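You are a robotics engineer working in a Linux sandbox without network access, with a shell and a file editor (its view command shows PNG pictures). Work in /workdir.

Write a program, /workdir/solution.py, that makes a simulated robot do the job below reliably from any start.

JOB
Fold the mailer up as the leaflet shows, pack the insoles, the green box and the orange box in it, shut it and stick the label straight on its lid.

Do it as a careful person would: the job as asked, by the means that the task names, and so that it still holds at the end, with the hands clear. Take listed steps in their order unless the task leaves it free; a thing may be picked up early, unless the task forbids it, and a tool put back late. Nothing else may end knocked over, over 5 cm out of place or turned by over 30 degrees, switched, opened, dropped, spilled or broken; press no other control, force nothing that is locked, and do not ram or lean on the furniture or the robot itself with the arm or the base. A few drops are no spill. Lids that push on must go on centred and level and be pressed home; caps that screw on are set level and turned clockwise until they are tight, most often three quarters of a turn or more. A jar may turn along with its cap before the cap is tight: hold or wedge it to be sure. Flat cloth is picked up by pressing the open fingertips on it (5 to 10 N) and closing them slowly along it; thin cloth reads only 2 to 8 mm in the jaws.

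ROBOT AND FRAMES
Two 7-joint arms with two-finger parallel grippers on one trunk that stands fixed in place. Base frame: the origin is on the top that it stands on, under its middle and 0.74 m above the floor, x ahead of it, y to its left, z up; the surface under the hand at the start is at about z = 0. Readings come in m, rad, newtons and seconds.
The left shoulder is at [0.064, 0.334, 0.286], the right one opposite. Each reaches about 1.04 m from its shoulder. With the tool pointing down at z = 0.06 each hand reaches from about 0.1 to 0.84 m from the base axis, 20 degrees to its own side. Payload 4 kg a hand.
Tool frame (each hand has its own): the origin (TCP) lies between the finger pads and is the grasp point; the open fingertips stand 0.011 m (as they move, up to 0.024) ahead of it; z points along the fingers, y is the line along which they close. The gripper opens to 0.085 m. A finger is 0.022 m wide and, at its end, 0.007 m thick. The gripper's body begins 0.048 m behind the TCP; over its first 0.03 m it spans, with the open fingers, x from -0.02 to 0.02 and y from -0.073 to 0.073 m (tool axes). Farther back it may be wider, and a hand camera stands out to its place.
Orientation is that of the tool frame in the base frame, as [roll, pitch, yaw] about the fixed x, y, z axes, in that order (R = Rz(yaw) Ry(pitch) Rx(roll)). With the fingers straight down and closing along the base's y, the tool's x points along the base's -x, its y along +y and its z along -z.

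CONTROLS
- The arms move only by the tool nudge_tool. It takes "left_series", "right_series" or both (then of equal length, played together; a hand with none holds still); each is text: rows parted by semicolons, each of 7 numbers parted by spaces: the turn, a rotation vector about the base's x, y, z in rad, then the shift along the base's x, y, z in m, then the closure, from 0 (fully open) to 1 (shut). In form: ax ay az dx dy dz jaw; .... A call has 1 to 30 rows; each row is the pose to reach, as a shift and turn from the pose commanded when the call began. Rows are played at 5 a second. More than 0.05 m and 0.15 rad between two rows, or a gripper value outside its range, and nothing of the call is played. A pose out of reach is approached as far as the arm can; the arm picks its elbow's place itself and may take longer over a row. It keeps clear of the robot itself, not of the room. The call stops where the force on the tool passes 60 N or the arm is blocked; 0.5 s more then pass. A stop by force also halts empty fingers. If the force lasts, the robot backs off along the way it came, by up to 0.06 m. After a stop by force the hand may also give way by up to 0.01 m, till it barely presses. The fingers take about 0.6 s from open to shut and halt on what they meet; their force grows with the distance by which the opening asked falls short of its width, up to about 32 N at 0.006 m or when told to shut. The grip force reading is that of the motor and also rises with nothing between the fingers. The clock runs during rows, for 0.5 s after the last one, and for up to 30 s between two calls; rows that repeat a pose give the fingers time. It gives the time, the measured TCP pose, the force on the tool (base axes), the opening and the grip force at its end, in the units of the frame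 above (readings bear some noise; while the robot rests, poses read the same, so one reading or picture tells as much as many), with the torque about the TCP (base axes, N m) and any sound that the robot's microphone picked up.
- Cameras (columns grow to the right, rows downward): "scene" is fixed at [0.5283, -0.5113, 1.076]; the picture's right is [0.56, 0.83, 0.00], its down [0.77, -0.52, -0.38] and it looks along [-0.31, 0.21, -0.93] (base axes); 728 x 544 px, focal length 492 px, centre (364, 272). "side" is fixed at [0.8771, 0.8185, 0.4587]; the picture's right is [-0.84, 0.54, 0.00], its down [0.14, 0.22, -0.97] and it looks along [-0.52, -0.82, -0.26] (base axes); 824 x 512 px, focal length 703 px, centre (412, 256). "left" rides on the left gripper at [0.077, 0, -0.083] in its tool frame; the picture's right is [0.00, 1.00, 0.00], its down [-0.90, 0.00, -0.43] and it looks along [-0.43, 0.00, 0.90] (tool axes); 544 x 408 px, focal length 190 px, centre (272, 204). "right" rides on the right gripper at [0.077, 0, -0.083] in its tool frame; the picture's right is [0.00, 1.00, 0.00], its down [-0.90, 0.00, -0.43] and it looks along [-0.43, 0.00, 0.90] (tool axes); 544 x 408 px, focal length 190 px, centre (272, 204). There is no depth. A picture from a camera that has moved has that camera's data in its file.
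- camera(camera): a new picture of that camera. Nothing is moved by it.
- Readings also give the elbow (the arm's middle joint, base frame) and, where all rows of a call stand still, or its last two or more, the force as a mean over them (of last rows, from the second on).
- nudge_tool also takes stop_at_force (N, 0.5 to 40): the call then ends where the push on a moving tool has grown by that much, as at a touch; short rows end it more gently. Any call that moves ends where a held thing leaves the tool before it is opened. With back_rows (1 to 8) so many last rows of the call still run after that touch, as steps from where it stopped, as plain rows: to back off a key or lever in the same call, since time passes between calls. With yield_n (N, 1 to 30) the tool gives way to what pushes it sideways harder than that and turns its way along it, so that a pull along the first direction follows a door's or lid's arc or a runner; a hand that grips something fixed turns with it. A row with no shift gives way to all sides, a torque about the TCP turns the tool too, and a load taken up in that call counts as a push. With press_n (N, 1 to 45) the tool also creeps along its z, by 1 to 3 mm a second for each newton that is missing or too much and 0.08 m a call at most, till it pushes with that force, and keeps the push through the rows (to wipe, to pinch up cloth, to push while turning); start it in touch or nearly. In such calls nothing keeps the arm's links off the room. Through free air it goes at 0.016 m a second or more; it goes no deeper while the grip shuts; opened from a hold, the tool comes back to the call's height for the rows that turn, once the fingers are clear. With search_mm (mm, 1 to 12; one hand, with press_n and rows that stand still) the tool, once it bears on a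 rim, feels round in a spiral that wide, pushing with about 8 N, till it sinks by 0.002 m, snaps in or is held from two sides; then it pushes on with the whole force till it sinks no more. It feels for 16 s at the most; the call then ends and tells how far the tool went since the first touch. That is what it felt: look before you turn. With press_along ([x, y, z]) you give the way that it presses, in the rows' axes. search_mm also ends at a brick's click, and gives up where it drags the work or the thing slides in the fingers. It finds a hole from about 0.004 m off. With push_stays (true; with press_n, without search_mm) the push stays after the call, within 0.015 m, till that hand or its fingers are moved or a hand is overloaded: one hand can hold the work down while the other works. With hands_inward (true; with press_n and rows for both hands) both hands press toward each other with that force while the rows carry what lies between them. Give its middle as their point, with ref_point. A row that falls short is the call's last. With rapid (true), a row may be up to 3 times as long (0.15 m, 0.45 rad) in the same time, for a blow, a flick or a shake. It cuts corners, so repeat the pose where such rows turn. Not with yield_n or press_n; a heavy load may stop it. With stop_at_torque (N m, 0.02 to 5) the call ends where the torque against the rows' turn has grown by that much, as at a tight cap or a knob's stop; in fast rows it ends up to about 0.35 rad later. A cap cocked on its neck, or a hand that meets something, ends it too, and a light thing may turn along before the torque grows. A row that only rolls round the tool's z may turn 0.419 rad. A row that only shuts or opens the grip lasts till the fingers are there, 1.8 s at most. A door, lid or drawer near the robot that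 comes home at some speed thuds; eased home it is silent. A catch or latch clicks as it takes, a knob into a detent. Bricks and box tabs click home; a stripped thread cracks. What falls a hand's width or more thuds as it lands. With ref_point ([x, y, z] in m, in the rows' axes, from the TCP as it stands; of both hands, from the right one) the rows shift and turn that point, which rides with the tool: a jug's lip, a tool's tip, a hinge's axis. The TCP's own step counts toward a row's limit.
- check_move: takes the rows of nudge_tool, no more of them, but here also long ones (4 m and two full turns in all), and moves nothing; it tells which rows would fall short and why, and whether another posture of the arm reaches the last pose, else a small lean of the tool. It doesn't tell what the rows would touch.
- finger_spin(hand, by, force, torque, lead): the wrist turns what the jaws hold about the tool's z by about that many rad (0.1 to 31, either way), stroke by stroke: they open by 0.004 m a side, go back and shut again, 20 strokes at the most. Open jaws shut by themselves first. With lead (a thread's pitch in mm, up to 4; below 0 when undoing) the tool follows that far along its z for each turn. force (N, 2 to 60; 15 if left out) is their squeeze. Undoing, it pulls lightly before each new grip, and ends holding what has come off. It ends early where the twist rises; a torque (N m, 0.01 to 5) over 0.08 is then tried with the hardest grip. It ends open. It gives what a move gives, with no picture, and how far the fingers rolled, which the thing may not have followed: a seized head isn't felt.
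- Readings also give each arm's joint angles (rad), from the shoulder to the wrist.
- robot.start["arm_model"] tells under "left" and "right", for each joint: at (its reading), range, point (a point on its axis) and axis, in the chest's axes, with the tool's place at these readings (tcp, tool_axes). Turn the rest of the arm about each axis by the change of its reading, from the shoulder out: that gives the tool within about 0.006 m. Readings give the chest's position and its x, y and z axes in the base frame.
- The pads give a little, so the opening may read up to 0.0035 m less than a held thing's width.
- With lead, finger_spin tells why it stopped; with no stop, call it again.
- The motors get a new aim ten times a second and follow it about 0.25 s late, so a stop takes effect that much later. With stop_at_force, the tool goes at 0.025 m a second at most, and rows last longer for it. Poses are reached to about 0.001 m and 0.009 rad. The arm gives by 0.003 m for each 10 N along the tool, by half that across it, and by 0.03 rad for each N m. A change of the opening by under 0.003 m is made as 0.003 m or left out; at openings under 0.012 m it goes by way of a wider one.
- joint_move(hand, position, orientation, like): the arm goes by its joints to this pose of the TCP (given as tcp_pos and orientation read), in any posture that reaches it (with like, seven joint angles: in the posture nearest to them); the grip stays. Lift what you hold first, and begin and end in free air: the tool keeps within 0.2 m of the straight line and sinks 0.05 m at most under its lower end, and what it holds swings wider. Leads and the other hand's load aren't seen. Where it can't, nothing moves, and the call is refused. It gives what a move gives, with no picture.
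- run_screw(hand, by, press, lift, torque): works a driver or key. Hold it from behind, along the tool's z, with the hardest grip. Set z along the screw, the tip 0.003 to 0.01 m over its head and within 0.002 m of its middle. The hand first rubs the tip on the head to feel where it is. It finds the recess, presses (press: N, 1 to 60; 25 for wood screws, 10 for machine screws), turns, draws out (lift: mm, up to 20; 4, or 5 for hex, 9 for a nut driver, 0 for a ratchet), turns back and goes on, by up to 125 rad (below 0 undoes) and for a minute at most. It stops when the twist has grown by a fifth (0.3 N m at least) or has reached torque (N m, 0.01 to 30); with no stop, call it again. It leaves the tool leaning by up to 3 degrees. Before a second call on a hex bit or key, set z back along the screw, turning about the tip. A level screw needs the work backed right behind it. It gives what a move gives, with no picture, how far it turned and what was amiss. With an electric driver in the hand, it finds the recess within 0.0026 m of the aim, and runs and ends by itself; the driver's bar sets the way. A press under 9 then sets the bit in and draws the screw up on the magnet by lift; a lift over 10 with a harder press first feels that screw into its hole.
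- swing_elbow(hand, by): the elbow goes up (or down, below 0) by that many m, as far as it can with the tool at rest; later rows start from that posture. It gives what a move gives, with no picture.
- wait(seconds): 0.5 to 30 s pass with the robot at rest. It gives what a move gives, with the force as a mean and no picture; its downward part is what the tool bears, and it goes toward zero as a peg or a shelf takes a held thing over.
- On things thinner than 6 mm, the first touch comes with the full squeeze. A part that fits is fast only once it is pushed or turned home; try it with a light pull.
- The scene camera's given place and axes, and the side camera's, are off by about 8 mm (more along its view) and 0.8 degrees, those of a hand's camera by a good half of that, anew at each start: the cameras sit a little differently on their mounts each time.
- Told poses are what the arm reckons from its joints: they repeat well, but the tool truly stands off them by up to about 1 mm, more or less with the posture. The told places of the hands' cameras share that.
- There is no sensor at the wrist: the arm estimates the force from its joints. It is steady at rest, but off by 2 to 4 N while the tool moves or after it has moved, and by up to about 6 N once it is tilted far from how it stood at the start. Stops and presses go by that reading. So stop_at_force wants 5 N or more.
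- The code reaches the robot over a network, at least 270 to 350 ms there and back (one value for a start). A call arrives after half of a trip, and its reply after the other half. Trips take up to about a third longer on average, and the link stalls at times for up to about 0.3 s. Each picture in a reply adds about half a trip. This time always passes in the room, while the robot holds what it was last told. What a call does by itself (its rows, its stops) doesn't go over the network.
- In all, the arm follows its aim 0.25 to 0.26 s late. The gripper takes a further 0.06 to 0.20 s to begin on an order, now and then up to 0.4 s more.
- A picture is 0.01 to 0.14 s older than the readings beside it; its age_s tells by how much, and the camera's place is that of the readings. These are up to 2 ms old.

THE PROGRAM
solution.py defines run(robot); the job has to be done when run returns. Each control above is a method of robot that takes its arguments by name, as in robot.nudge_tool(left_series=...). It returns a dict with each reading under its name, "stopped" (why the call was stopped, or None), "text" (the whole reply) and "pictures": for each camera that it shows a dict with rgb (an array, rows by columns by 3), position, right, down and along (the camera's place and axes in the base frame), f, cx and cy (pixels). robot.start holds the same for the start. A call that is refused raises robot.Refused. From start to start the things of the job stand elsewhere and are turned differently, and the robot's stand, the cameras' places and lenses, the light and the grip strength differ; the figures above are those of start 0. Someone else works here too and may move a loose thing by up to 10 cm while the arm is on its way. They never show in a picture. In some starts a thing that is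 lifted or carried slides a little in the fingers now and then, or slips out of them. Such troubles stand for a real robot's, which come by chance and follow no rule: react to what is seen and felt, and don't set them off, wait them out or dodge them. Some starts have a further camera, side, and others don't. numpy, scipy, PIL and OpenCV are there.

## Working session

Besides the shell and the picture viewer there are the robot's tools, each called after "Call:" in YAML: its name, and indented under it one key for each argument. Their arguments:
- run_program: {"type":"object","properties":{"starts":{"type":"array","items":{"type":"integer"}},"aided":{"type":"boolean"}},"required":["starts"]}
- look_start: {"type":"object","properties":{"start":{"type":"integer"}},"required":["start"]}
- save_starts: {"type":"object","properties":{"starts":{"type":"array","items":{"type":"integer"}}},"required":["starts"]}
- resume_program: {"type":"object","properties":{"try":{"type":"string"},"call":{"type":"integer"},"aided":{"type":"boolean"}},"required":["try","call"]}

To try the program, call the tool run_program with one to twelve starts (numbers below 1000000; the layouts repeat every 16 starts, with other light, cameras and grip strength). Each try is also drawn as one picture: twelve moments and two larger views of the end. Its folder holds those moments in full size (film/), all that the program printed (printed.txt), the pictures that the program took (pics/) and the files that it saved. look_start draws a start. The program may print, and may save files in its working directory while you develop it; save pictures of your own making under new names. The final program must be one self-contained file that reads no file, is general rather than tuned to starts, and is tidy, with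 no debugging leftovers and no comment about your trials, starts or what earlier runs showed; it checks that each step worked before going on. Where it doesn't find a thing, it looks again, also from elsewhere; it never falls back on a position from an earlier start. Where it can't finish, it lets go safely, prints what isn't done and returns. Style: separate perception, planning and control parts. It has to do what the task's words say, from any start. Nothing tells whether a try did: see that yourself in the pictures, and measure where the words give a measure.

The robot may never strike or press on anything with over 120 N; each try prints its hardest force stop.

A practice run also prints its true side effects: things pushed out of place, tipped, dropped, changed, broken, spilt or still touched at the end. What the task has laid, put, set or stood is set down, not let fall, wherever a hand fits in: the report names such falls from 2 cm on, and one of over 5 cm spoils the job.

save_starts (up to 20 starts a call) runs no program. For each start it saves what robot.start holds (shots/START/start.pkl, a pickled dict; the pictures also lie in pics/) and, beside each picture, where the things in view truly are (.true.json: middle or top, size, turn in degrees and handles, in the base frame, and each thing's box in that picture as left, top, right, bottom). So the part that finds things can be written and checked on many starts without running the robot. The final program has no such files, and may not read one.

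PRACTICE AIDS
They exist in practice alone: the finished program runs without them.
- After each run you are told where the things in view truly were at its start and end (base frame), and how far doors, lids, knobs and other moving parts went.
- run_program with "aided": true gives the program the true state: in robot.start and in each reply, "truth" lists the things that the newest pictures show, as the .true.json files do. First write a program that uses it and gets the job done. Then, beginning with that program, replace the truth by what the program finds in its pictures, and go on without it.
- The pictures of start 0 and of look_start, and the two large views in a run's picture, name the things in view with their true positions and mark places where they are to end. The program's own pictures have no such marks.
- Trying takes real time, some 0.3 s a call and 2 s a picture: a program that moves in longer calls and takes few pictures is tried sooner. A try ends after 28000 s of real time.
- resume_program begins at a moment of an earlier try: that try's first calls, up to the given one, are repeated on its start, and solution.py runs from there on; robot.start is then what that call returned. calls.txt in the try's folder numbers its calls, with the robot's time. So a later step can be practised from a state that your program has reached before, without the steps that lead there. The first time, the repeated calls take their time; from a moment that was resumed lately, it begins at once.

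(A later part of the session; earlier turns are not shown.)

```bash
cd /workdir && cat src/a_geom.py src/b_model.py src/k_kin.py src/p_rig.py
```

```text
"""Folds the mailer, packs the goods in it, shuts it and sticks the label on its lid.

The parts: geometry, models of the things, perception, planning, control.
Lengths are in metres and angles in radians, except in mm(), at(), leaning() and the fold angles,
which take millimetres and degrees.
"""
import contextlib
import copy
import itertools
import re
from collections import namedtuple
from functools import partial
from types import SimpleNamespace

import cv2
import numpy as np
from scipy import ndimage, optimize
from scipy.spatial.transform import Rotation

# ======================================================================================================
# Geometry
# ======================================================================================================

HANDS = ("left", "right")
HAND_AT = {1: "left", -1: "right"}
X, Y, Z = np.eye(3)
rad, deg = np.radians, np.degrees


class Trouble(Exception):
    """A step did not work."""


def vec(*values):
    return np.array(values, float)


def mm(*values):
    return vec(*values) / 1000


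def norm(v):
    return np.linalg.norm(v, axis=-1)


def unit(v):
    return v / np.maximum(norm(v), 1e-12)[..., None]


def wrap(angle, period=2 * np.pi):
    return (angle + period / 2) % period - period / 2


def swung(start, toward, degrees):
    """A direction turned from one unit vector toward another that is square to it."""
    return start * np.cos(rad(degrees)) + toward * np.sin(rad(degrees))


def turn(axis, angle):
    """The matrix of a turn about a unit axis."""
    x, y, z = axis
    k = np.array([[0, -z, y], [z, 0, -x], [-y, x, 0]])
    return np.eye(3) + np.sin(angle) * k + (1 - np.cos(angle)) * k @ k


def turn_by(vector):
    return turn(unit(vector), norm(vector))


def turn_between(start, end):
    return Rotation.from_matrix(end @ start.T).as_rotvec()


class Place:
    """Where a thing lies on the bench: its middle and its turn about the vertical."""

    def __init__(self, x, y, yaw):
        self.origin = vec(x, y, 0)
        self.yaw = wrap(yaw)
        self.axes = turn(Z, yaw)

    def to_base(self, points):
        return points @ self.axes.T + self.origin

    def to_own(self, points):
        return (points - self.origin) @ self.axes

    def moved(self, x, y, yaw):
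        """The place after a shift along its own axes and a turn."""
        return Place(*self.to_base(vec(x, y, 0))[:2], self.yaw + yaw)

    def distance(self, other, period=2 * np.pi):
        """About how far the points of a hand-sized thing lie apart at the two places."""
        return norm(self.origin - other.origin) + 0.1 * abs(wrap(self.yaw - other.yaw, period))

    def carry(self, poses):
        """Poses that are given in the thing's own frame, in the base frame; numbers among them stay."""
        return [Pose(self.to_base(p.tip), self.axes @ p.axes, p.gap) if isinstance(p, Pose) else p for p in poses]

    def own_pose(self, pose):
        return Pose(self.to_own(pose.tip), self.axes.T @ pose.axes, pose.gap)


def finger_reach(gap):
    """How far the fingertips stand ahead of the TCP: they swing on links."""
    return np.sqrt(0.0575 ** 2 - (max(gap, 0) / 2 - 0.0057) ** 2) - 0.0332


class Pose:
    """A hand: the point between its fingertips, its tool axes (columns) and its opening."""

    def __init__(self, tip, axes, gap=0.0):
        self.tip, self.axes, self.gap = tip, axes, gap

    @classmethod
    def from_tcp(cls, tcp, axes, gap):
        return cls(tcp + axes[:, 2] * finger_reach(gap), axes, gap)

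    @property
    def tcp(self):
        return self.tip - self.axes[:, 2] * finger_reach(self.gap)

    def shifted(self, by):
        return Pose(self.tip + by, self.axes, self.gap)

    def backed(self, distance):
        return self.shifted(-distance * self.axes[:, 2])

    def at_height(self, z):
        return self.shifted((z - self.tip[2]) * Z)

    def opened(self, gap):
        """Another opening, with the fingertips kept at their depth."""
        return Pose(self.tip, self.axes, gap)

    def squeezing(self):
        """Told to shut on something as wide as the opening, so that the hand stays where it is."""
        return Pose.from_tcp(self.tcp, self.axes, 0)

    def turned(self, rotation, pivot):
        return Pose(pivot + rotation @ (self.tip - pivot), rotation @ self.axes, self.gap)

    def toward(self, end, share):
        swing = turn_by(share * turn_between(self.axes, end.axes))
        return Pose(self.tip + share * (end.tip - self.tip), swing @ self.axes,
                    self.gap + share * (end.gap - self.gap))


def at(x, y, z, axes, gap=0):
    return Pose(mm(x, y, z), axes, gap / 1000)


def pointing(fingers, camera):
    """Tool axes with the fingers along a direction and the camera on the given side."""
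    z = unit(fingers)
    x = unit(camera - z * (camera @ z))
    return np.column_stack([x, np.cross(z, x), z])


def leaning(toward_x, toward_y, camera=-Y):
    """Tool axes with the fingers down and the wrist leaning by so many degrees toward x and y."""
    return pointing(-vec(np.tan(rad(toward_x)), np.tan(rad(toward_y)), 1), camera)


# ======================================================================================================
# Models of the things
# ======================================================================================================

FULL_GAP = 0.085
PAD = mm(11, 7.5)  # half the width of a fingertip, and its thickness
CARD = 0.003
RIM = 0.0635  # the height of the folded mailer

# The mailer's own frame: the origin lies under the middle of its floor, y points to the lid, x to side 1.
# A panel hangs on its parent by a crease; hinge is that crease's point nearest to the origin.
# All in mm on the flat blank.
Panel = namedtuple("Panel", "parent hinge outline")


def both_sides(*half):
    return [(-x, y) for x, y in half[::-1]] + list(half)


def both_ends(*half):
    return [(x, -y) for x, y in half] + list(half[::-1])


def mailer_panels():
    panels = {
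        "floor": Panel(None, (0, 0), both_sides((93, -49), (93, 49))),
        "front": Panel("floor", (0, -49), both_sides((4, -100), (9, -104), (10.5, -110), (90, -110), (90, -49))),
        "back": Panel("floor", (0, 49), both_sides((90, 110), (90, 49))),
        "lid": Panel("back", (0, 110), both_sides((82.5, 205), (82.5, 110))),
        "tuck": Panel("lid", (0, 205), both_sides((57, 259), (71, 253), (77, 239), (77, 205))),
    }
    ear = [(90, 52.5), (130.5, 52.5), (134.5, 56.5), (134.5, 91.5), (109, 107), (90, 107)]
    for side in (1, -1):
        for name, parent, hinge, outline in (
                ("front ear", "front", 90, [(x, -y) for x, y in ear]),
                ("back ear", "back", 90, ear),
                ("wing", "lid", 82.5, [(82.5, 112), (100, 118), (118, 131), (133.5, 152), (133.5, 180), (82.5, 198)]),
                ("outer", "floor", 93, both_ends((93, 50), (154, 50))),
                ("top", ("outer", side), 154, both_ends((154, 46.5), (161, 46.5))),
                ("inner", ("top", side), 161, both_ends((161, 46.5), (220, 44), (220, 9.5), (222, 9.5)))):
            panels[name, side] = Panel(parent, (side * hinge, 0), [(side * x, y) for x, y in outline])
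    return panels


PANELS = mailer_panels()
SLOTS = [both_ends((side * 84, 11), (side * 88.5, 11)) for side in (1, -1)]


def folded(folds):
    """For each panel its turn and shift from the flat blank, with the creases bent by the given degrees."""
    frames = {}
    for name, panel in PANELS.items():
        axes, shift = frames[name] = frames.get(panel.parent, (np.eye(3), np.zeros(3)))
        if folds.get(name):
            x, y = panel.hinge
            bent = axes @ turn((np.sign(y), -np.sign(x), 0), rad(folds[name]))
            frames[name] = bent, shift + (axes - bent) @ (x / 1000, y / 1000, CARD / 2)
    return frames


def panel_corners(folds):
    """For each panel its corners, halfway through the card, in the mailer's frame."""
    frames = folded(folds)
    return {name: np.array([mm(x, y, 0) + CARD / 2 * Z for x, y in panel.outline]) @ frames[name][0].T + frames[name][1]
            for name, panel in PANELS.items()}


# grip: where along its length the thing is carried; play: how much wider than it the fingers open to let it go.
Goods = namedtuple("Goods", "name length width grip play")
GOODS = (Goods("insoles", 0.139, 0.050, -0.018, 0.001),
         Goods("green box", 0.075, 0.054, 0.0, 0.005),
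         Goods("orange box", 0.070, 0.046, 0.0, 0.006))
GOODS_HEIGHT = 0.016
INSOLE_ENDS = ([(-30, 22), (-52, 23), (-65, 16), (-70, 5), (-65, -6), (-52, -13), (-30, -14.5)],
               [(10, 22), (35, 25.5), (55, 20), (66, 11), (70, 0), (65, -12), (50, -22), (30, -26), (10, -24)])
BOARD = 0.009

# The label's own frame: x along its length, y toward its feeder.
LABEL = mm(100, 66)
FEEDER_HEIGHT = 0.0755


GRIPPER_BALLS = 9


def hand_balls(pose):
    """Balls (x, y, z, radius) that together cover a hand: first its gripper, then its wrist and camera."""
    half = 1000 * pose.gap / 2
    balls = [(0, side * y, -back, radius) for side in (1, -1)
             for y, back, radius in ((half + 2, 10, 12), (half + 8, 30, 15), (half + 12, 52, 23), (45, 88, 26))]
    balls += [(0, 0, -back, 46) for back in (110, 150, 200, 250, 300, 335)]
    balls += [(-30, 0, -130, 28), (75, 0, -128, 30), (55, 0, -185, 45)]
    balls = np.array(balls) / 1000
    return np.column_stack([balls[:, :3] @ pose.axes.T + pose.tip, balls[:, 3]])


# ======================================================================================================
# Planning: the arms and the room
# ======================================================================================================

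ROW_TIME = 0.2
ROW_TURN = 0.145
TOP_SPEED = 0.245
WRIST_RANGE = (0.25, 0.71)  # from the shoulder

# A hand and the poses that it goes through; a number among them sets the speed from there on.
Way = namedtuple("Way", "hand poses")


def rows_along(start, poses, speed):
    """One pose a row, from a start through the given poses."""
    rows = []
    for goal in poses:
        if not isinstance(goal, Pose):
            speed = goal
            continue
        length = max(norm(goal.tcp - start.tcp), norm(goal.tip - start.tip))
        count = max(length / (speed * ROW_TIME), norm(turn_between(start.axes, goal.axes)) / ROW_TURN)
        count = max(1, int(np.ceil(count - 1e-6)))
        rows += [start.toward(goal, (k + 1) / count) for k in range(count)]
        start = goal
    return rows


class Arm:
    """The kinematics of one arm, from the model that the robot gives."""

    def __init__(self, model, chest):
        frame, shift, points, axes = np.eye(3), chest, [], []
        for point, axis, angle in zip(np.array(model["point"]), unit(np.array(model["axis"])), model["at"]):
            points.append(frame @ point + shift)
            axes.append(frame @ axis)
            frame = frame @ turn(axis, -angle)
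            shift = points[-1] - frame @ point
        # With all joints at zero, as reckoned above, the arm points straight up.
        heights = [point[2] for point in (*points[1::2], frame @ model["tcp"] + shift)]
        self.shoulder = vec(*points[0][:2], heights[0])
        self.upper, self.lower, self.hand = np.diff(heights)
        self.signs = np.sign(np.sum(axes, axis=1))
        self.tool = frame @ np.transpose(model["tool_axes"])

    def reach(self, pose):
        """From the shoulder to the wrist."""
        return pose.tcp - self.hand * pose.axes[:, 2] - self.shoulder

    def posture(self, pose, swivel):
        """The joint angles for a pose, with the elbow swung from its highest place forward by an angle."""
        reach = self.reach(pose)
        line, length = unit(reach), norm(reach)
        along = (self.upper ** 2 - self.lower ** 2 + length ** 2) / (2 * length)
        across = max((turn(line, angle) @ unit(Z - line * line[2]) for angle in (swivel, -swivel)), key=X.dot)
        elbow = along * line + np.sqrt(max(self.upper ** 2 - along ** 2, 0)) * across
        frame, angles = np.eye(3), []
        for link in (elbow, reach - elbow, pose.axes[:, 2]):
            x, y, z = frame.T @ link
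            angles += [np.arctan2(y, x), np.arctan2(np.hypot(x, y), z)]
            frame = frame @ turn(Z, angles[-2]) @ turn(Y, angles[-1])
        rest = frame.T @ pose.axes @ self.tool.T
        return vec(*angles, np.arctan2(rest[1, 0], rest[0, 0])) * self.signs

    def roll(self, pose):
        """How far the camera is turned from facing away from the shoulder; the wrist cannot pass half a turn."""
        reach = self.reach(pose)
        upright = Rotation.align_vectors([-Z], [pose.axes[:, 2]])[0].apply(pose.axes[:, 0])
        return wrap(np.arctan2(upright[1], upright[0]) - np.arctan2(reach[1], reach[0]))

    def free_way(self, start, end):
        """Rows through free air that roll the wrist the possible way round and keep it off the shoulder."""
        middle = start.toward(end, 0.5)
        if abs(wrap(self.roll(middle) - (self.roll(start) + self.roll(end)) / 2)) > np.pi / 2:
            middle = Pose(middle.tip, middle.axes @ turn(Z, np.pi), middle.gap)
        rows = rows_along(start, [middle, end], 0.85 * TOP_SPEED)
        for k, pose in enumerate(rows[:-1]):
            reach = self.reach(pose)
            outward = reach * [1, 1, 0]
            needed = np.sqrt(max((WRIST_RANGE[0] + 0.01) ** 2 - reach[2] ** 2, 0.18 ** 2))
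            rows[k] = pose.shifted(unit(outward) * max(0, needed - norm(outward)))
        return rows_along(start, rows, TOP_SPEED)


class Block(namedtuple("Block", "place half height rounding")):
    """Something that stands on the bench: an upright box, grown all round by its rounding."""

    def distance(self, points):
        outside = np.abs(self.place.to_own(points)) - [*self.half, self.height]
        return norm(np.maximum(outside, 0)) + np.minimum(outside.max(axis=-1), 0) - self.rounding


def feeder_block(label):
    return Block(label.moved(0, 0.0375, 0), mm(60, 70.5), FEEDER_HEIGHT, 0)


def mailer_block(mailer):
    return Block(mailer, mm(95, 53), RIM, 0)


def goods_block(goods, seen):
    return Block(seen.place, (goods.length / 2, goods.width / 2), seen.top, 0)


def board_block(goods, place):
    """The part of the board around one of the goods."""
    return Block(place, (0.09, goods.width / 2 + 0.03), BOARD + GOODS_HEIGHT, 0)


class Room:
    """Rates plans by the arms' reach and by how clear the hands and the card keep of what stands about."""

    MARGIN = 0.012
    ARM_TO_TRUNK = 0.07

    def __init__(self, arms):
        self.arms = arms
        trunk = Place(0, 0, 0)
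        self.robot = [Block(Place(*arm.shoulder[:2], 0), (0, 0), arm.shoulder[2], 0.046) for arm in arms.values()]
        self.robot += [Block(trunk, (0, 0), 1, 0.02), Block(trunk, (0.03, 0), 0.07, 0.04)]
        self.things = {}
        self.bench_front = np.inf

    def sweep(self, plan):
        """What a plan takes up, in its own frame: balls, each hand's wrist places, and the points pressed on."""
        poses = {hand: [pose for way in vars(plan).values() if isinstance(way, Way) and way.hand == hand
                        for pose in way.poses if isinstance(pose, Pose)] for hand in HANDS}
        balls = [hand_balls(pose) for hand in HANDS for pose in poses[hand]]
        for folds in getattr(plan, "shapes", []):
            for corners in panel_corners(folds).values():
                rim = np.linspace(corners, np.roll(corners, 1, axis=0), 4, endpoint=False).reshape(-1, 3)
                balls.append(np.column_stack([rim, np.full(len(rim), -self.MARGIN / 2)]))
        balls = np.vstack(balls)
        balls = balls[np.unique(np.round(balls / 0.006), axis=0, return_index=True)[1]]
        wrists = {arm: np.reshape([arm.reach(pose) + arm.shoulder for pose in poses[hand]], (-1, 3))
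                  for hand, arm in self.arms.items()}
        bearing = np.array([mm(0, -15, 0), *getattr(plan, "bearing", [])])
        return balls, wrists, bearing, hasattr(plan, "swivel")

    def lack(self, sweep, place, but=()):
        """By how much, in all, a plan at a place falls short of reach, of clearance and of bench to bear on."""
        balls, wrists, bearing, swivelled = sweep
        centres = place.to_base(balls[:, :3])
        blocks = self.robot + [block for name, block in self.things.items() if name not in but]
        spare = [block.distance(centres) - balls[:, 3] for block in blocks]
        for arm, points in wrists.items():
            reach = place.to_base(points) - arm.shoulder
            spare += [norm(reach) - WRIST_RANGE[0] + self.MARGIN / 2, WRIST_RANGE[1] - norm(reach)]
            if not swivelled:
                share = np.clip(-(reach[:, :2] @ arm.shoulder[:2]) / norm(reach[:, :2]) ** 2, 0, 1)
                spare.append(norm(arm.shoulder[:2] + share[:, None] * reach[:, :2]) - self.ARM_TO_TRUNK)
        spare.append(self.bench_front + self.MARGIN / 2 - place.to_base(bearing)[:, 0])
        return norm([self.MARGIN - values.min(initial=self.MARGIN) for values in spare])

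    def best_plan(self, plans, place, but=()):
        """The first of some plans that fits at a place, else the one that fits best."""
        return min(plans, key=lambda plan: self.lack(self.sweep(plan), place, but))

    def best_place(self, plans, handy):
        """Where the mailer should lie for some plans: as near to a handy place as there is room."""
        sweeps = [self.sweep(plan) for plan in plans]

        def cost(place):
            return 1000 * sum(self.lack(sweep, place) ** 2 for sweep in sweeps) + place.distance(handy)

        best = handy
        for step, count in ((0.03, 3), (0.012, 2), (0.004, 2)):
            steps = step * np.arange(-count, count + 1)
            best = min((best.moved(x, y, 4 * yaw) for x, y, yaw in itertools.product(steps, repeat=3)), key=cost)
        return best


# ======================================================================================================
# Control: the arms
# ======================================================================================================

MAX_ROWS = 30


class Rig:
    """Moves the two hands from pose to pose and keeps the newest readings."""

    def __init__(self, robot):
        self.robot = robot
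        self.reading = robot.start
        chest = vec(*robot.start["chest position"])
        self.arms = {hand: Arm(robot.start["arm_model"][hand], chest) for hand in HANDS}
        self.aim = {hand: self.pose(hand) for hand in HANDS}
        self.clicks = 0

    def read(self, hand, name):
        return np.array(self.reading[f"{hand}_{name}"], float)

    def pose(self, hand):
        axes = Rotation.from_euler("xyz", self.read(hand, "orientation")).as_matrix()
        return Pose.from_tcp(self.read(hand, "tcp_pos"), axes, min(float(self.read(hand, "width")), FULL_GAP))

    def settle(self, hand):
        """Takes the measured pose for the commanded one: right after a stop, and for a hand in free air."""
        now = self.pose(hand)
        self.aim[hand] = Pose.from_tcp(now.tcp, now.axes, self.aim[hand].gap)

    def picture(self, camera):
        return self.robot.camera(camera=camera)["pictures"][camera]

    def wait(self, seconds):
        self.reading = self.robot.wait(seconds=seconds)

    def row(self, hand, pose):
        aim = self.aim[hand]
        closure = np.clip(1 - pose.gap / FULL_GAP, 0, 1)
        return " ".join(f"{v:.5f}" for v in (*turn_between(aim.axes, pose.axes), *(pose.tcp - aim.tcp), closure))

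    def play(self, rows, **options):
        """Plays lists of poses, one pose a row, and returns why the robot stopped, or None.
        Card that brushes off the fingers stops both hands as if it had been held; they then go on."""
        while any(rows.values()):
            count = min(MAX_ROWS, max(map(len, rows.values())))
            part = {hand: (poses + poses[-1:] * count)[:count] for hand, poses in rows.items() if poses}
            series = {f"{hand}_series": "; ".join(self.row(hand, pose) for pose in poses)
                      for hand, poses in part.items()}
            self.reading = self.robot.nudge_tool(**series, **options)
            self.aim.update({hand: poses[-1] for hand, poses in part.items()})
            self.clicks += "click" in self.reading["text"]
            stopped = self.reading["stopped"]
            if stopped:
                meant = dict(self.aim)
                for hand in HANDS:
                    self.settle(hand)
                brushed = re.search(r"row (\d+).*left the tool", stopped)
                if not brushed:
                    return stopped
                rows = {hand: rows_along(self.aim[hand], rows.get(hand, [])[int(brushed[1]) - 1:] or [meant[hand]],
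                                         TOP_SPEED) for hand in HANDS}
            elif "short by" in self.reading["text"]:
                for hand in part:
                    self.settle(hand)
                return "a pose is out of reach"
            else:
                rows = {hand: poses[count:] for hand, poses in rows.items()}
        return None

    def move(self, hand, poses, speed=0.1):
        """Moves a hand straight from pose to pose."""
        stopped = self.play({hand: rows_along(self.aim[hand], poses, speed)})
        if stopped:
            raise Trouble(stopped)

    def travel(self, **goals):
        """Moves one hand or both through free air."""
        stopped = self.play({hand: [row for start, end in zip([self.aim[hand], *poses], poses)
                                    for row in self.arms[hand].free_way(start, end)]
                             for hand, poses in goals.items()})
        for hand in goals:
            self.settle(hand)
        if stopped:
            raise Trouble(stopped)

    def lower(self, hand, pose):
        """Moves a load toward a pose until it touches down."""
        self.play({hand: rows_along(self.aim[hand], [pose], 0.025)}, stop_at_force=6)
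        self.settle(hand)

    def twisted(self, hand):
        plain = self.arms[hand].posture(self.aim[hand], 0)
        return np.abs(self.read(hand, "joint angles") - plain).max() > 0.6

    def repose(self, hand, pose, swivel=0):
        """Goes to a pose by the joints, which also puts the arm into its plain posture."""
        self.reading = self.robot.joint_move(
            hand=hand, position=pose.tcp.tolist(), like=self.arms[hand].posture(pose, swivel).tolist(),
            orientation=Rotation.from_matrix(pose.axes).as_euler("xyz").tolist())
        self.settle(hand)
        if self.reading["stopped"]:
            raise Trouble(self.reading["stopped"])

    def let_go(self):
        """Sets down any load, opens the fingers a little, and draws each hand back and up as far as it goes."""
        for hand in sorted(HANDS, key=lambda hand: self.read(hand, "force")[2] + self.read(hand, "finger_force")):
            self.settle(hand)
            if self.read(hand, "width") > self.aim[hand].gap + 0.03 and self.read(hand, "finger_force") > 10:
                self.lower(hand, self.aim[hand].at_height(0))
            now = self.pose(hand)
            loose = Pose.from_tcp(now.tcp, now.axes, min(now.gap + 0.015, FULL_GAP))
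            clear = loose.backed(0.09 * (loose.tip[2] < 0.25))
            for poses in ([loose] * 3, [clear], [0.2, clear.at_height(0.28)]):
                with contextlib.suppress(self.robot.Refused):
                    self.play({hand: rows_along(self.aim[hand], poses, 0.08)})

    def raise_elbow(self, hand):
        self.reading = self.robot.swing_elbow(hand=hand, by=0.3)
        self.settle(hand)
```

```bash
cd /workdir && cat src/c_edges.py src/d_mount.py src/e_card.py src/f_map.py src/g_things.py src/h_eyes.py
```

```text
# ======================================================================================================
# Perception: fitting the edges of a model to pictures
# ======================================================================================================
# A model's edges are cut into pieces. A piece is four points: its two ends, a point a little outside of
# its middle, and its middle moved to one face of the card (the middle itself on an edge without depth).
# A model is a function from its parameters to an array of pieces.

PROFILE_STEP = 0.5  # pixels
PROFILE_MARGIN = 7


class View:
    """A picture and its camera; the columns of axes are the picture's right, its down and the line of sight."""

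    def __init__(self, picture, position=None, axes=None, balls=()):
        self.rgb = np.asarray(picture["rgb"], np.float32)
        self.focal, self.centre = picture["f"], vec(picture["cx"], picture["cy"]) - 0.5
        self.position = vec(*picture["position"]) if position is None else position
        self.axes = np.transpose([picture[name] for name in ("right", "down", "along")]) if axes is None else axes
        self.balls = np.reshape(balls, (-1, 4))
        self.middling = min(np.median(brightness(self.rgb[::4, ::4])), np.log(130))

    def project(self, points):
        seen = (points - self.position) @ self.axes
        return self.centre + self.focal * seen[..., :2] / np.maximum(seen[..., 2:], 1e-4)

    def colours(self, pixels):
        """The colours at a grid of pixels."""
        pixels = np.clip(pixels, -9999, 9999).astype(np.float32)
        return cv2.remap(self.rgb, pixels, None, cv2.INTER_LINEAR, borderMode=cv2.BORDER_REPLICATE)

    def tones(self, colours):
        """The logarithms of some colours, counted from the picture's middling brightness."""
        return np.log(colours + 4) - self.middling

    def shows(self, points):
        """Which points are inside the picture and not behind a hand."""
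        pixels = self.project(points)
        inside = np.all((pixels > 1) & (pixels < vec(*self.rgb.shape[1::-1]) - 2), axis=-1)
        rays, balls = points - self.position, self.balls[:, :3] - self.position
        along = unit(rays) @ balls.T
        behind = (norm(balls) ** 2 - along ** 2 < self.balls[:, 3] ** 2) & (0 < along) & (along < norm(rays)[..., None])
        return inside & ~behind.any(axis=-1)


def brightness(rgb):
    return np.log(rgb.mean(axis=-1) + 6)


def redness(rgb):
    """A tint that is higher on the card than on the bench, in the light and in the shade."""
    return np.log(rgb + 4) @ np.float32([1, -1.4, 0.4])


def outline_pieces(corners, depth=0.0, longest=0.016):
    """The pieces round a level polygon, which lies halfway through something of the given depth."""
    ahead = np.roll(corners, -1, axis=0)
    up = Z * np.sign(np.cross(corners, ahead)[:, 2].sum())
    pieces = []
    for start, end in zip(corners, ahead):
        stops = np.linspace(start, end, int(np.ceil(norm(end - start) / longest)) + 1)
        for a, b in itertools.pairwise(stops):
            middle = (a + b) / 2
            pieces.append([a, b, middle + 0.001 * np.cross(unit(b - a), up), middle + depth / 2 * Z])
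    return np.array(pieces)


def step_in(tones, blur, floor):
    """How clearly a tone steps up at each place along some profiles, from -1 to 1.
    Slopes, such as soft shadows, do not count, and steps under floor count little."""
    blur /= PROFILE_STEP
    rise = ndimage.gaussian_filter1d(tones, blur, order=1, mode="nearest") * blur * np.sqrt(2 * np.pi)
    up, down = (ndimage.white_tophat(np.maximum(way, 0), size=(1, int(6 * blur) | 1)) for way in (rise, -rise))
    rise = up - down
    return rise / np.hypot(ndimage.maximum_filter1d(abs(rise), int(6 * blur) | 1), floor)


def beyond(steps, pixels):
    """Some profiles' values so many pixels farther out."""
    places = np.arange(steps.shape[1]) + np.rint(pixels[:, None] / PROFILE_STEP).astype(int)
    return np.take_along_axis(steps, np.clip(places, 0, steps.shape[1] - 1), axis=1)


class Profiles:
    """What some views show across the pieces of a model: for each piece and each shift of it, a score."""

    def __init__(self, fit, values, free, reach):
        pieces = fit.model(values)
        nudged = [fit.model(values + 0.01 * fit.spreads * (np.arange(len(values)) == k)) for k in free]
        middles = np.array([each[:, :2].mean(axis=1) for each in (pieces, *nudged)])
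        shifts = np.arange(-reach - PROFILE_MARGIN, reach + PROFILE_MARGIN + PROFILE_STEP / 2, PROFILE_STEP)
        parts = []
        for view in fit.views:
            index = np.flatnonzero(view.shows(pieces[:, :2]).all(axis=1) & fit.unhidden(values, pieces, view))
            index = index[norm(np.diff(view.project(pieces[index, :2]), axis=1)[:, 0]) > 3]
            if len(index):
                colours, normals, widths, lengths = self.sample(view, pieces[index], shifts)
                pixels = view.project(middles[:, index])
                slopes = ((pixels[1:] - pixels[0]) * normals).sum(axis=-1).T / 0.01
                scale = view.focal / norm(middles[0, index] - view.position) / 1000
                parts.append((fit.evidence(colours, widths), slopes, scale,
                              np.sqrt(np.minimum(lengths / 20, 1)), index))
        if not parts:
            parts = [(np.zeros((0, len(shifts))), np.zeros((0, len(free))), *np.zeros((3, 0), int))]
        # slopes: pixels for one spread of each free parameter; scale: pixels for a millimetre
        scores, self.slopes, self.scale, self.weights, self.index = map(np.concatenate, zip(*parts))
        inner = abs(shifts) <= reach
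        self.shifts, self.scores = shifts[inner], scores[:, inner]

    @staticmethod
    def sample(view, pieces, shifts):
        """The mean colours along each piece, outward from the rim of the face that is seen;
        also, in the picture, that outward direction, the width of the cut face and the piece's length."""
        middle = pieces[:, :2].mean(axis=1)
        outward, up, eye = pieces[:, 2] - middle, pieces[:, 3] - middle, view.position - middle
        up = up * np.sign((up * eye).sum(axis=1, keepdims=True))
        cut_seen = (outward * eye).sum(axis=1, keepdims=True) > 0
        a, b, outside, under = view.project(np.array([pieces[:, 0], pieces[:, 1], middle + outward - up * cut_seen,
                                                      middle - 2 * up]) + up)
        normals = unit(b - a)[:, ::-1] * [1, -1]
        normals *= np.sign(((outside - a) * normals).sum(axis=1, keepdims=True))
        across = shifts[:, None] * normals[:, None]
        colours = np.mean([view.colours(point[:, None] + across) for point in np.linspace(a, b, 12)[1:-1]], axis=0)
        return colours, normals, np.maximum(((under - a) * normals).sum(axis=1), 0), norm(b - a)

    def total(self, changes):
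        """The score for each of some changes of the free parameters, counted in their spreads."""
        places = np.rint((changes @ self.slopes.T - self.shifts[0]) / PROFILE_STEP).astype(int)
        within = (places >= 0) & (places < len(self.shifts))
        return (self.scores[np.arange(len(self.scores)), places * within] * within) @ self.weights


class Fit:
    """Finds the parameters with which a model's edges lie on what the views show.
    expected and spreads tell what is known beforehand; a parameter without spread is fixed."""

    def __init__(self, views, model, evidence, expected, spreads, unhidden=lambda *_: True):
        self.views, self.model, self.evidence, self.unhidden = views, model, evidence, unhidden
        self.expected, self.spreads = vec(*expected), vec(*spreads)
        self.values, self.doubts = self.expected.copy(), self.spreads.copy()
        self.score = self.support = 0

    def strain(self, values):
        return (values - self.expected) / np.maximum(self.spreads, 1e-9)

    def search(self, free, cells, steps, reach, span=2.5):
        """Tries a grid of values for some parameters, span spreads each way, and returns them best first.
        The pictures are read anew for each of so many cells; each cell is searched in so many steps."""
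        def grid(count):
            return np.array(list(itertools.product((2 * np.arange(count) + 1) / count - 1, repeat=len(free))))

        changes, options = span / cells * grid(steps), []
        for cell in span * grid(cells):
            values = self.values.copy()
            values[free] += cell * self.spreads[free]
            scores = Profiles(self, values, free, reach).total(changes)
            scores = scores - 0.25 * norm(self.strain(values)[free] + changes) ** 2
            values[free] += changes[scores.argmax()] * self.spreads[free]
            options.append((scores.max(), values))
        options = [values for _, values in sorted(options, key=lambda option: -option[0])]
        self.values = options[0].copy()
        return options

    def begun_at(self, values):
        fit = copy.copy(self)
        fit.values, fit.doubts = values.copy(), self.doubts.copy()
        return fit

    def refine(self, roughness=0.7, sharpness=1.0):
        """Draws each piece to the best edge near it, by least squares.
        roughness is the model's own error in mm; sharpness below 1 trusts the edges more."""
        free = np.flatnonzero(self.spreads)
        for windows in ((3, 2.5, 2, 1.5), (2, 1.5, 1.2), (1.5, 1.2, 1, 1)):
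            seen, change = Profiles(self, self.values, free, 7), np.zeros(len(free))
            error = np.hypot(0.6, roughness * seen.scale)
            for window in windows:
                misses = seen.shifts - (seen.slopes @ change)[:, None]
                near = np.exp(-0.5 * (misses / (window * error[:, None])) ** 2)
                rated = seen.scores * near ** 0.2
                best = np.arange(len(misses)), rated.argmax(axis=1)
                summit = np.exp(12 * rated) * (abs(misses - misses[best][:, None]) < 1.1)
                sure = np.maximum(seen.scores[best], 0) * near[best]
                pull = seen.slopes.T * sure * seen.weights / (sharpness * error) ** 2
                stiffness = pull @ seen.slopes + np.eye(len(free))
                force = pull @ ((summit * misses).sum(axis=1) / summit.sum(axis=1))
                change += np.linalg.solve(stiffness, force - self.strain(self.values)[free] - change)
            self.values[free] += change * self.spreads[free]
        self.doubts[free] = self.spreads[free] * np.sqrt(np.diag(np.linalg.inv(stiffness)))
        self.score = seen.total(change) - 0.25 * norm(self.strain(self.values)) ** 2
        self.support = sure @ seen.weights / (seen.weights.sum() + 2)


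# ======================================================================================================
# Perception: where the hand cameras sit
# ======================================================================================================

# Straight stretches of one half of the open gripper's outline, as its camera sees it: mm in the tool frame.
GRIPPER_OUTLINE = np.reshape([
    (14.1, -69.5, -58.4, 14.0, -71.8, -42.0), (9.2, -65.6, -34.9, 9.3, -59.6, -32.8),
    (9.0, -54.4, -21.7, 9.0, -54.3, -3.7), (11.7, -47.8, 6.9, 11.4, -41.9, 6.9),
    (9.1, -41.0, 7.4, -9.9, -42.3, 9.7), (-8.4, -41.6, 7.9, -8.4, -41.5, -23.7),
    (18.6, -29.5, -48.9, 18.6, -25.3, -53.9), (12.3, -13.2, -49.4, 12.2, -7.6, -49.4),
    (12.4, -5.6, -50.0, 12.4, -0.3, -51.4), (19.2, -29.6, -66.5, 19.1, -38.2, -56.4),
    (-8.2, -59.8, -40.7, -10.0, -58.9, -56.8)], (-1, 2, 3)) / 1000


def find_mount(pictures, pose):
    """A hand camera's position and axes in the tool frame, from the open gripper in some of its pictures.
    The last picture was taken at the given pose."""
    told = View(pictures[-1])
    position, axes = (told.position - pose.tcp) @ pose.axes, pose.axes.T @ told.axes
    ends = np.concatenate([GRIPPER_OUTLINE, GRIPPER_OUTLINE[:, ::-1] * [1, -1, 1]])
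    pieces = np.array([(a, b, (a + b) / 2 + 0.001 * unit(np.cross(b - a, a - position)), (a + b) / 2) for a, b in ends])
    fit = Fit([View(picture, position, axes) for picture in pictures],
              lambda values: (pieces - position - values[:3]) @ turn_by(values[3:]) + position,
              lambda colours, _: step_in(brightness(colours), 1.0, 0.25), np.zeros(6), [0.0065] * 3 + [0.005] * 3)
    fit.search([0, 1, 2], 3, 17, 45)
    fit.refine(roughness=0, sharpness=0.3)
    return position + fit.values[:3], turn_by(fit.values[3:]) @ axes


# ======================================================================================================
# Perception: the mailer
# ======================================================================================================


def card_evidence(colours, widths):
    light, tint = step_in(brightness(colours), 0.8, 0.05), step_in(redness(colours), 1.8, 0.03)
    half = np.where(widths > 0.5, np.maximum(widths, 2.2), 0) / 2
    rims = (abs(beyond(light, widths / 2 - half)) + abs(beyond(light, widths / 2 + half))) / 2
    return 0.8 * rims - 0.4 * beyond(tint, widths) - 0.12


class Card:
    """The mailer's edges, at any place and with any folds."""

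    def __init__(self):
        self.names = list(PANELS)
        self.map = np.full((1200, 1200), 255, np.uint8)  # the panels of the blank, in half millimetres
        for k, panel in enumerate(PANELS.values()):
            cv2.fillPoly(self.map, [np.int32(2 * np.array(panel.outline) + 600)], k)
        pieces, owners = [], []
        for k, panel in enumerate(PANELS.values()):
            for piece in self.around(panel.outline):
                beside = self.panel_at(piece[2])
                if beside == 255:
                    pieces.append(piece)
                    owners.append((k, k))
                elif self.names[beside] == panel.parent:
                    middle = piece[:2].mean(axis=0)
                    for height in (-0.002, 0.0025):
                        pieces.append(np.array([*piece[:2], middle + height / 2 * Z, middle]) + height * Z)
                        owners.append((k, beside))
        for piece in np.concatenate([self.around(slot) for slot in SLOTS]):
            piece[2] = piece[0] + piece[1] - piece[2]
            pieces.append(piece)
            owners.append((0, 0))
        self.flat, self.owners = np.array(pieces), np.array(owners, int).T

    @staticmethod
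    def around(outline):
        return outline_pieces(np.array([mm(x, y, 0) + CARD / 2 * Z for x, y in outline]), CARD)

    def panel_at(self, points):
        x, y = np.moveaxis(np.clip(np.rint(2000 * points[..., :2]) + 600, 0, 1199).astype(int), -1, 0)
        return self.map[y, x]

    def frames(self, values):
        """The panels' turns and shifts in the base frame; values are the place and then the folds."""
        place = Place(*values[:3])
        axes, shifts = map(np.array, zip(*folded(dict(zip(self.names[1:], values[3:]))).values()))
        return place.axes @ axes, place.to_base(shifts)

    def pieces(self, values):
        """A crease's two edges, outside and inside, lie halfway between where its two panels would take them."""
        axes, shifts = (part[self.owners].mean(axis=0) for part in self.frames(values))
        return self.flat @ axes.transpose(0, 2, 1) + shifts[:, None]

    def unhidden(self, values, pieces, view):
        axes, shifts = self.frames(values)
        middle = pieces[:, :2].mean(axis=1)
        up = pieces[:, 3] - middle
        rim = pieces[:, 2] + 1.2 * up * np.sign((up * (view.position - middle)).sum(axis=1, keepdims=True))
        points, eye = (rim - shifts[:, None]) @ axes, (view.position - shifts[:, None]) @ axes
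        crease = self.owners[0] != self.owners[1]
        hidden = crease & (values[2 + self.owners[0]] < 40)
        for face in (0, CARD):
            share = (face - points[..., 2:]) / (eye - points + 1e-9)[..., 2:]
            met = self.panel_at(points + share * (eye - points)) == np.arange(len(axes))[:, None]
            met[self.owners[0], np.arange(len(pieces))] &= crease
            hidden |= (met & (abs(share[..., 0] - 0.5) < 0.5)).any(axis=0)
        return ~hidden

    def fit(self, views, place, folds, fresh=(), widely=False):
        """Fits the mailer within about 12 mm of a place, or widely around it.
        The fresh folds may be far from the given angles."""
        names = self.names[1:]
        spreads = (0.045, 0.045, 0.25) if widely else (0.005, 0.005, 0.035)
        rough = Fit(views, self.pieces, card_evidence, [*place.origin[:2], place.yaw, *(folds.get(n, 0) for n in names)],
                    [*spreads, *(8 if name in fresh else 2.5 * (name in folds) for name in names)], self.unhidden)
        fits = [rough.begun_at(values) for values in rough.search([0, 1, 2], *((8, 13, 40) if widely else (2, 9, 24)))[:4]]
        for fit in fits:
            for k, name in enumerate(names, 3):
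                if name in fresh:
                    fit.search([k], 5, 9, 20, span=3)
            fit.refine()
        return max(fits, key=lambda fit: fit.score)


# ======================================================================================================
# Perception: searching the bench for a thing
# ======================================================================================================
# A pattern is a list of patches. A patch is an outline in mm, and a shade that is higher inside than
# around it. A shade is a function of the colours' logarithms, counted from the picture's middling brightness.

CELL = 0.004
BAND = 4  # cells on each side of an outline that are compared
BENCH = (Place(0.16, 0, 0), (0.38, 0.92))  # the middle and half the size of what the arms can work on


def between(values, low, high):
    return np.clip((values - low) / (high - low), 0, 1)


def rectangle(length, width, x=0, y=0):
    return [(x + a * length / 2, y + b * width / 2) for a, b in ((-1, -1), (1, -1), (1, 1), (-1, 1))]


def green(r, g, b):
    return between(g - np.maximum(r, b), 0, 0.2)


def orange(r, g, b):
    return between(1.25 * r - g, 0.28, 0.42) * between(g - b - 0.5 * (r - g), -0.08, 0)


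def blue(r, g, b):
    return between(b - r, 0.15, 0.5)


def cream(r, g, b):
    return between(g, -0.4, 0.5) * between(abs(r - g - 0.08), 0.2, 0.08) * between(g - b, 0, 0.1)


def white(r, g, b):
    return between(b, 0.2, 0.7)


def grey(r, g, b):
    return between(b - r, -0.2, 0.05) * (1 - white(r, g, b))


def kraft(r, g, b):
    """The card differs from the bench only by a slight tint, so only the tint's local change is taken."""
    brown = between(abs(r - g - 0.16), 0.16, 0.1) * between(g - b, 0.08, 0.14)
    tint = (r - 1.4 * g + 0.4 * b) * brown
    near, wide = (ndimage.gaussian_filter(tint, blur) / (ndimage.gaussian_filter(brown, blur) + 1e-6) for blur in (1, 6))
    return brown * np.clip((near - wide) / 0.02, -0.5, 0.5)


class Map:
    """What some views show of a level plane, as if seen from above."""

    def __init__(self, views, height, middle, half):
        x, y = (centre + np.arange(-reach, reach, CELL) for centre, reach in zip(middle.origin, half))
        self.points = np.stack(np.broadcast_arrays(x[:, None], y, height), axis=-1)
        self.weights = [view.shows(self.points) * unit(view.position - self.points)[..., 2] ** 4 for view in views]
        self.tones = [np.moveaxis(view.tones(view.colours(view.project(self.points))), -1, 0) for view in views]

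    def shaded(self, shade):
        """A shade's values all over the map; the steeper a view, the more it counts."""
        total = sum(shade(*tones) * weights for tones, weights in zip(self.tones, self.weights))
        return np.float32(total / (sum(self.weights) + 1e-6))

    @staticmethod
    def stencil(outlines, yaw):
        """Weights that take the mean just outside of some turned outlines from the mean just inside."""
        outlines = [np.array(outline) @ turn(Z, yaw)[:2, :2].T / (1000 * CELL) for outline in outlines]
        half = int(abs(np.vstack(outlines)).max()) + BAND + 2
        mask = np.zeros((2 * half + 1,) * 2, np.uint8)
        for outline in outlines:
            cv2.fillPoly(mask, [np.int32(16 * (outline[:, ::-1] + half))], 1, shift=4)
        brush = cv2.getStructuringElement(cv2.MORPH_ELLIPSE, (2 * BAND + 1,) * 2)
        inside, outside = mask - cv2.erode(mask, brush), cv2.dilate(mask, brush) - mask
        return np.float32(inside / inside.sum() - outside / outside.sum())

    def matches(self, pattern, turns, count):
        """The places that match a pattern best, each with a score of up to 1."""
        shades = [self.shaded(shade) for shade, _ in pattern]
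        yaws = np.arange(turns) * 2 * np.pi / turns
        scores = np.array([np.mean([cv2.filter2D(shaded, -1, self.stencil(outlines, yaw), borderType=cv2.BORDER_CONSTANT)
                                    for shaded, (_, outlines) in zip(shades, pattern)], axis=0) for yaw in yaws])
        for _ in range(count):
            k, row, column = np.unravel_index(scores.argmax(), scores.shape)
            yield Place(*self.points[row, column, :2], yaws[k]), scores[k, row, column]
            scores[abs(wrap(yaws - yaws[k])) < 0.25, max(row - 4, 0):row + 5, max(column - 4, 0):column + 5] = 0


def find_bench_front(views, blank):
    """The x at which the bench ends ahead of the blank: the first step of colour that runs all along y."""
    plane = Map(views, 0, blank, (0.3, 0.25))
    shades = plane.shaded(lambda r, g, b: g), plane.shaded(lambda r, g, b: 5 * r - 7 * g + 2 * b)
    steps = np.hypot(*(ndimage.uniform_filter1d(shaded[4:] - shaded[:-4], 9) for shaded in shades))
    steps, x = np.percentile(steps, 20, axis=1), plane.points[2:-2, 0, 0]
    return x[(x > blank.origin[0]) & (steps > 0.2) & (steps == ndimage.maximum_filter1d(steps, 5))].min(initial=x[-1])


# ======================================================================================================
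# Perception: the goods and the label
# ======================================================================================================

Sighting = namedtuple("Sighting", "place top")


class Thing:
    """How a flat thing looks: its patches, and the mix of red, green and blue that drops at its edge.
    depth is the height of its sides, where they have the colour of its top."""

    def __init__(self, pattern, mix, depth=0.0):
        self.pattern, self.mix, self.depth = pattern, np.float32(mix), depth
        self.flat = np.concatenate([outline_pieces(np.array([mm(x, y, 0) - depth / 2 * Z for x, y in outline]), depth, 0.012)
                                    for _, outlines in pattern for outline in outlines])

    def evidence(self, colours, widths):
        return -beyond(step_in(np.log(colours + 4) @ self.mix, 1.2, 0.15), widths) - 0.1

    def fit(self, views, place, top, slack):
        """Fits the thing near a place, and with its top within about some slack of a height."""
        fit = Fit(views, lambda values: Place(*values[:3]).to_base(self.flat) + values[3] * Z, self.evidence,
                  [*place.origin[:2], place.yaw, top], [0.006, 0.006, 0.08, slack])
        fit.search([0, 1, 2, 3], 2, 7, 40)
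        fit.refine()
        return fit

    def find(self, views, around, top, slack, beside=()):
        """The thing's place and top, around a place or else anywhere; beside are patches of what it lies on."""
        plane = Map(views, top - self.depth / 2, *((around, (0.2, 0.2)) if around else BENCH))
        matches = [match for match in plane.matches([*self.pattern, *beside], 24, 6) if match[1] > 0.42]
        places = [place for place, score in matches if score > 0.85 * matches[0][1]]
        fits = [fit for place in places if (fit := self.fit(views, place, top, slack)).support > 0.3]
        if around and (fit := self.fit(views, around, top, slack)).support > 0.5:
            fits.append(fit)
        fit = max(fits, key=lambda fit: fit.score, default=None)
        return fit and Sighting(Place(*fit.values[:3]), fit.values[3])


THINGS = {
    "insoles": Thing([(blue, [rectangle(40, 46, -10, -1)]), (cream, INSOLE_ENDS)], (0, 0, 1)),
    "green box": Thing([(green, [rectangle(75, 54)])], (-1, 1, 0), GOODS_HEIGHT),
    "orange box": Thing([(orange, [rectangle(70, 46)])], (1.3, -0.5, -0.5), GOODS_HEIGHT),
    "label": Thing([(white, [rectangle(*1000 * LABEL)])], (0, 0.3, 0.7)),
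}
FEEDER = [(grey, [rectangle(118, 72, 0, 72)])]

# A label that is held by a corner curves; this shift and these turns about its x and y give the nearest plane.
HELD_OFFSET, HELD_SAG = mm(0, 3, 0), rad([-4, -7.5])


# ======================================================================================================
# Perception: what the job asks to see
# ======================================================================================================


class Eyes:
    """Finds the things in pictures of the hand cameras. What is not found comes back as None."""

    def __init__(self, first_pictures):
        self.card = Card()
        self.open_pictures = {hand: [first_pictures[hand]] if hand in first_pictures else [] for hand in HANDS}
        self.mounts = {}

    def calibrate(self, hand, picture, pose):
        """Learns where a camera sits, from one more picture with its gripper open."""
        self.open_pictures[hand].append(picture)
        self.mounts[hand] = find_mount(self.open_pictures[hand], pose)

    def view(self, hand, picture, poses):
        pose, (position, axes) = poses[hand], self.mounts[hand]
        balls = [hand_balls(poses[each])[:GRIPPER_BALLS if each == hand else None] for each in HANDS]
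        return View(picture, pose.tcp + pose.axes @ position, pose.axes @ axes, np.vstack(balls))

    def find_blank(self, views):
        """The place of the flat mailer, anywhere on the bench."""
        matches = Map(views, CARD, *BENCH).matches([(kraft, [panel.outline for panel in PANELS.values()])], 90, 4)
        fit = max((self.card.fit(views, place, {}) for place, _ in matches), key=lambda fit: fit.score)
        return Place(*fit.values[:3]) if fit.support > 0.38 else None

    def find_mailer(self, views, place, folds, outcomes):
        """The mailer's place, near where it was, and the angles of the folds that may have changed.
        The first of the outcomes is the meant one; another has to fit clearly better."""
        fresh = set().union(*outcomes)
        fits = [self.card.fit(views, place, {**folds, **outcome}, fresh) for outcome in outcomes]
        fit = max(fits, key=lambda fit: fit.support + 0.02 * (fit is fits[0]))
        if fit.support < 0.46:
            moved = self.card.fit(views, place, {**folds, **outcomes[0]}, fresh, widely=True)
            if moved.support > max(fit.support + 0.04, 0.42) and moved.score > fit.score:
                fit = moved
        angles = dict(zip(self.card.names[1:], fit.values[3:]))
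        return Place(*fit.values[:3]) if fit.support > 0.32 else None, {name: angles[name] for name in fresh}

    @staticmethod
    def find_goods(views, goods, foot=BOARD, around=None):
        return THINGS[goods.name].find(views, around, foot + GOODS_HEIGHT, 0.005)

    @staticmethod
    def lies_in_mailer(views, goods, foot, mailer):
        """Whether the main colour of one of the goods shows well inside the mailer's walls, however it leans."""
        plane = Map(views, foot + GOODS_HEIGHT, mailer, (0.13, 0.13))
        shade, _ = THINGS[goods.name].pattern[0]
        points = mailer.to_own(plane.points[plane.shaded(shade) > 0.9])[:, :2]
        points = points[np.all(abs(points) < mm(115, 50), axis=1)]
        room = mm(100, 58) - vec(goods.length, goods.width) / 2
        return len(points) * CELL ** 2 > 0.028 ** 2 and np.all(abs(points.mean(axis=0)) < room)

    @staticmethod
    def find_label(views, around=None):
        """The place of the label on its feeder."""
        seen = THINGS["label"].find(views, around, FEEDER_HEIGHT, 0, FEEDER)
        return seen and seen.place

    @staticmethod
    def find_stuck_label(views, mailer):
        seen = THINGS["label"].find(views, mailer, RIM, 0)
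        return seen and seen.place

    @staticmethod
    def find_held_label(views, hand, grip):
        """How the fingers hold the label, in its frame, given the hand's pose and the grip that was meant."""
        label = THINGS["label"]

        def model(values):
            sag = turn_by(vec(*values[3:], 0))
            return Place(*values[:3]).to_base(label.flat - grip.tip + HELD_OFFSET) @ (hand.axes @ grip.axes.T @ sag).T + hand.tip

        fit = Fit(views, model, label.evidence, [0, 0, 0, *HELD_SAG], [0.004, 0.004, 0.15, 0.015, 0.015])
        fit.search([0, 1, 2], 3, 11, 40)
        fit.refine()
        x, y, yaw = fit.values[:3]
        return grip.shifted(-vec(x, y, 0)).turned(turn(Z, -yaw), grip.tip) if fit.support > 0.35 else None
```

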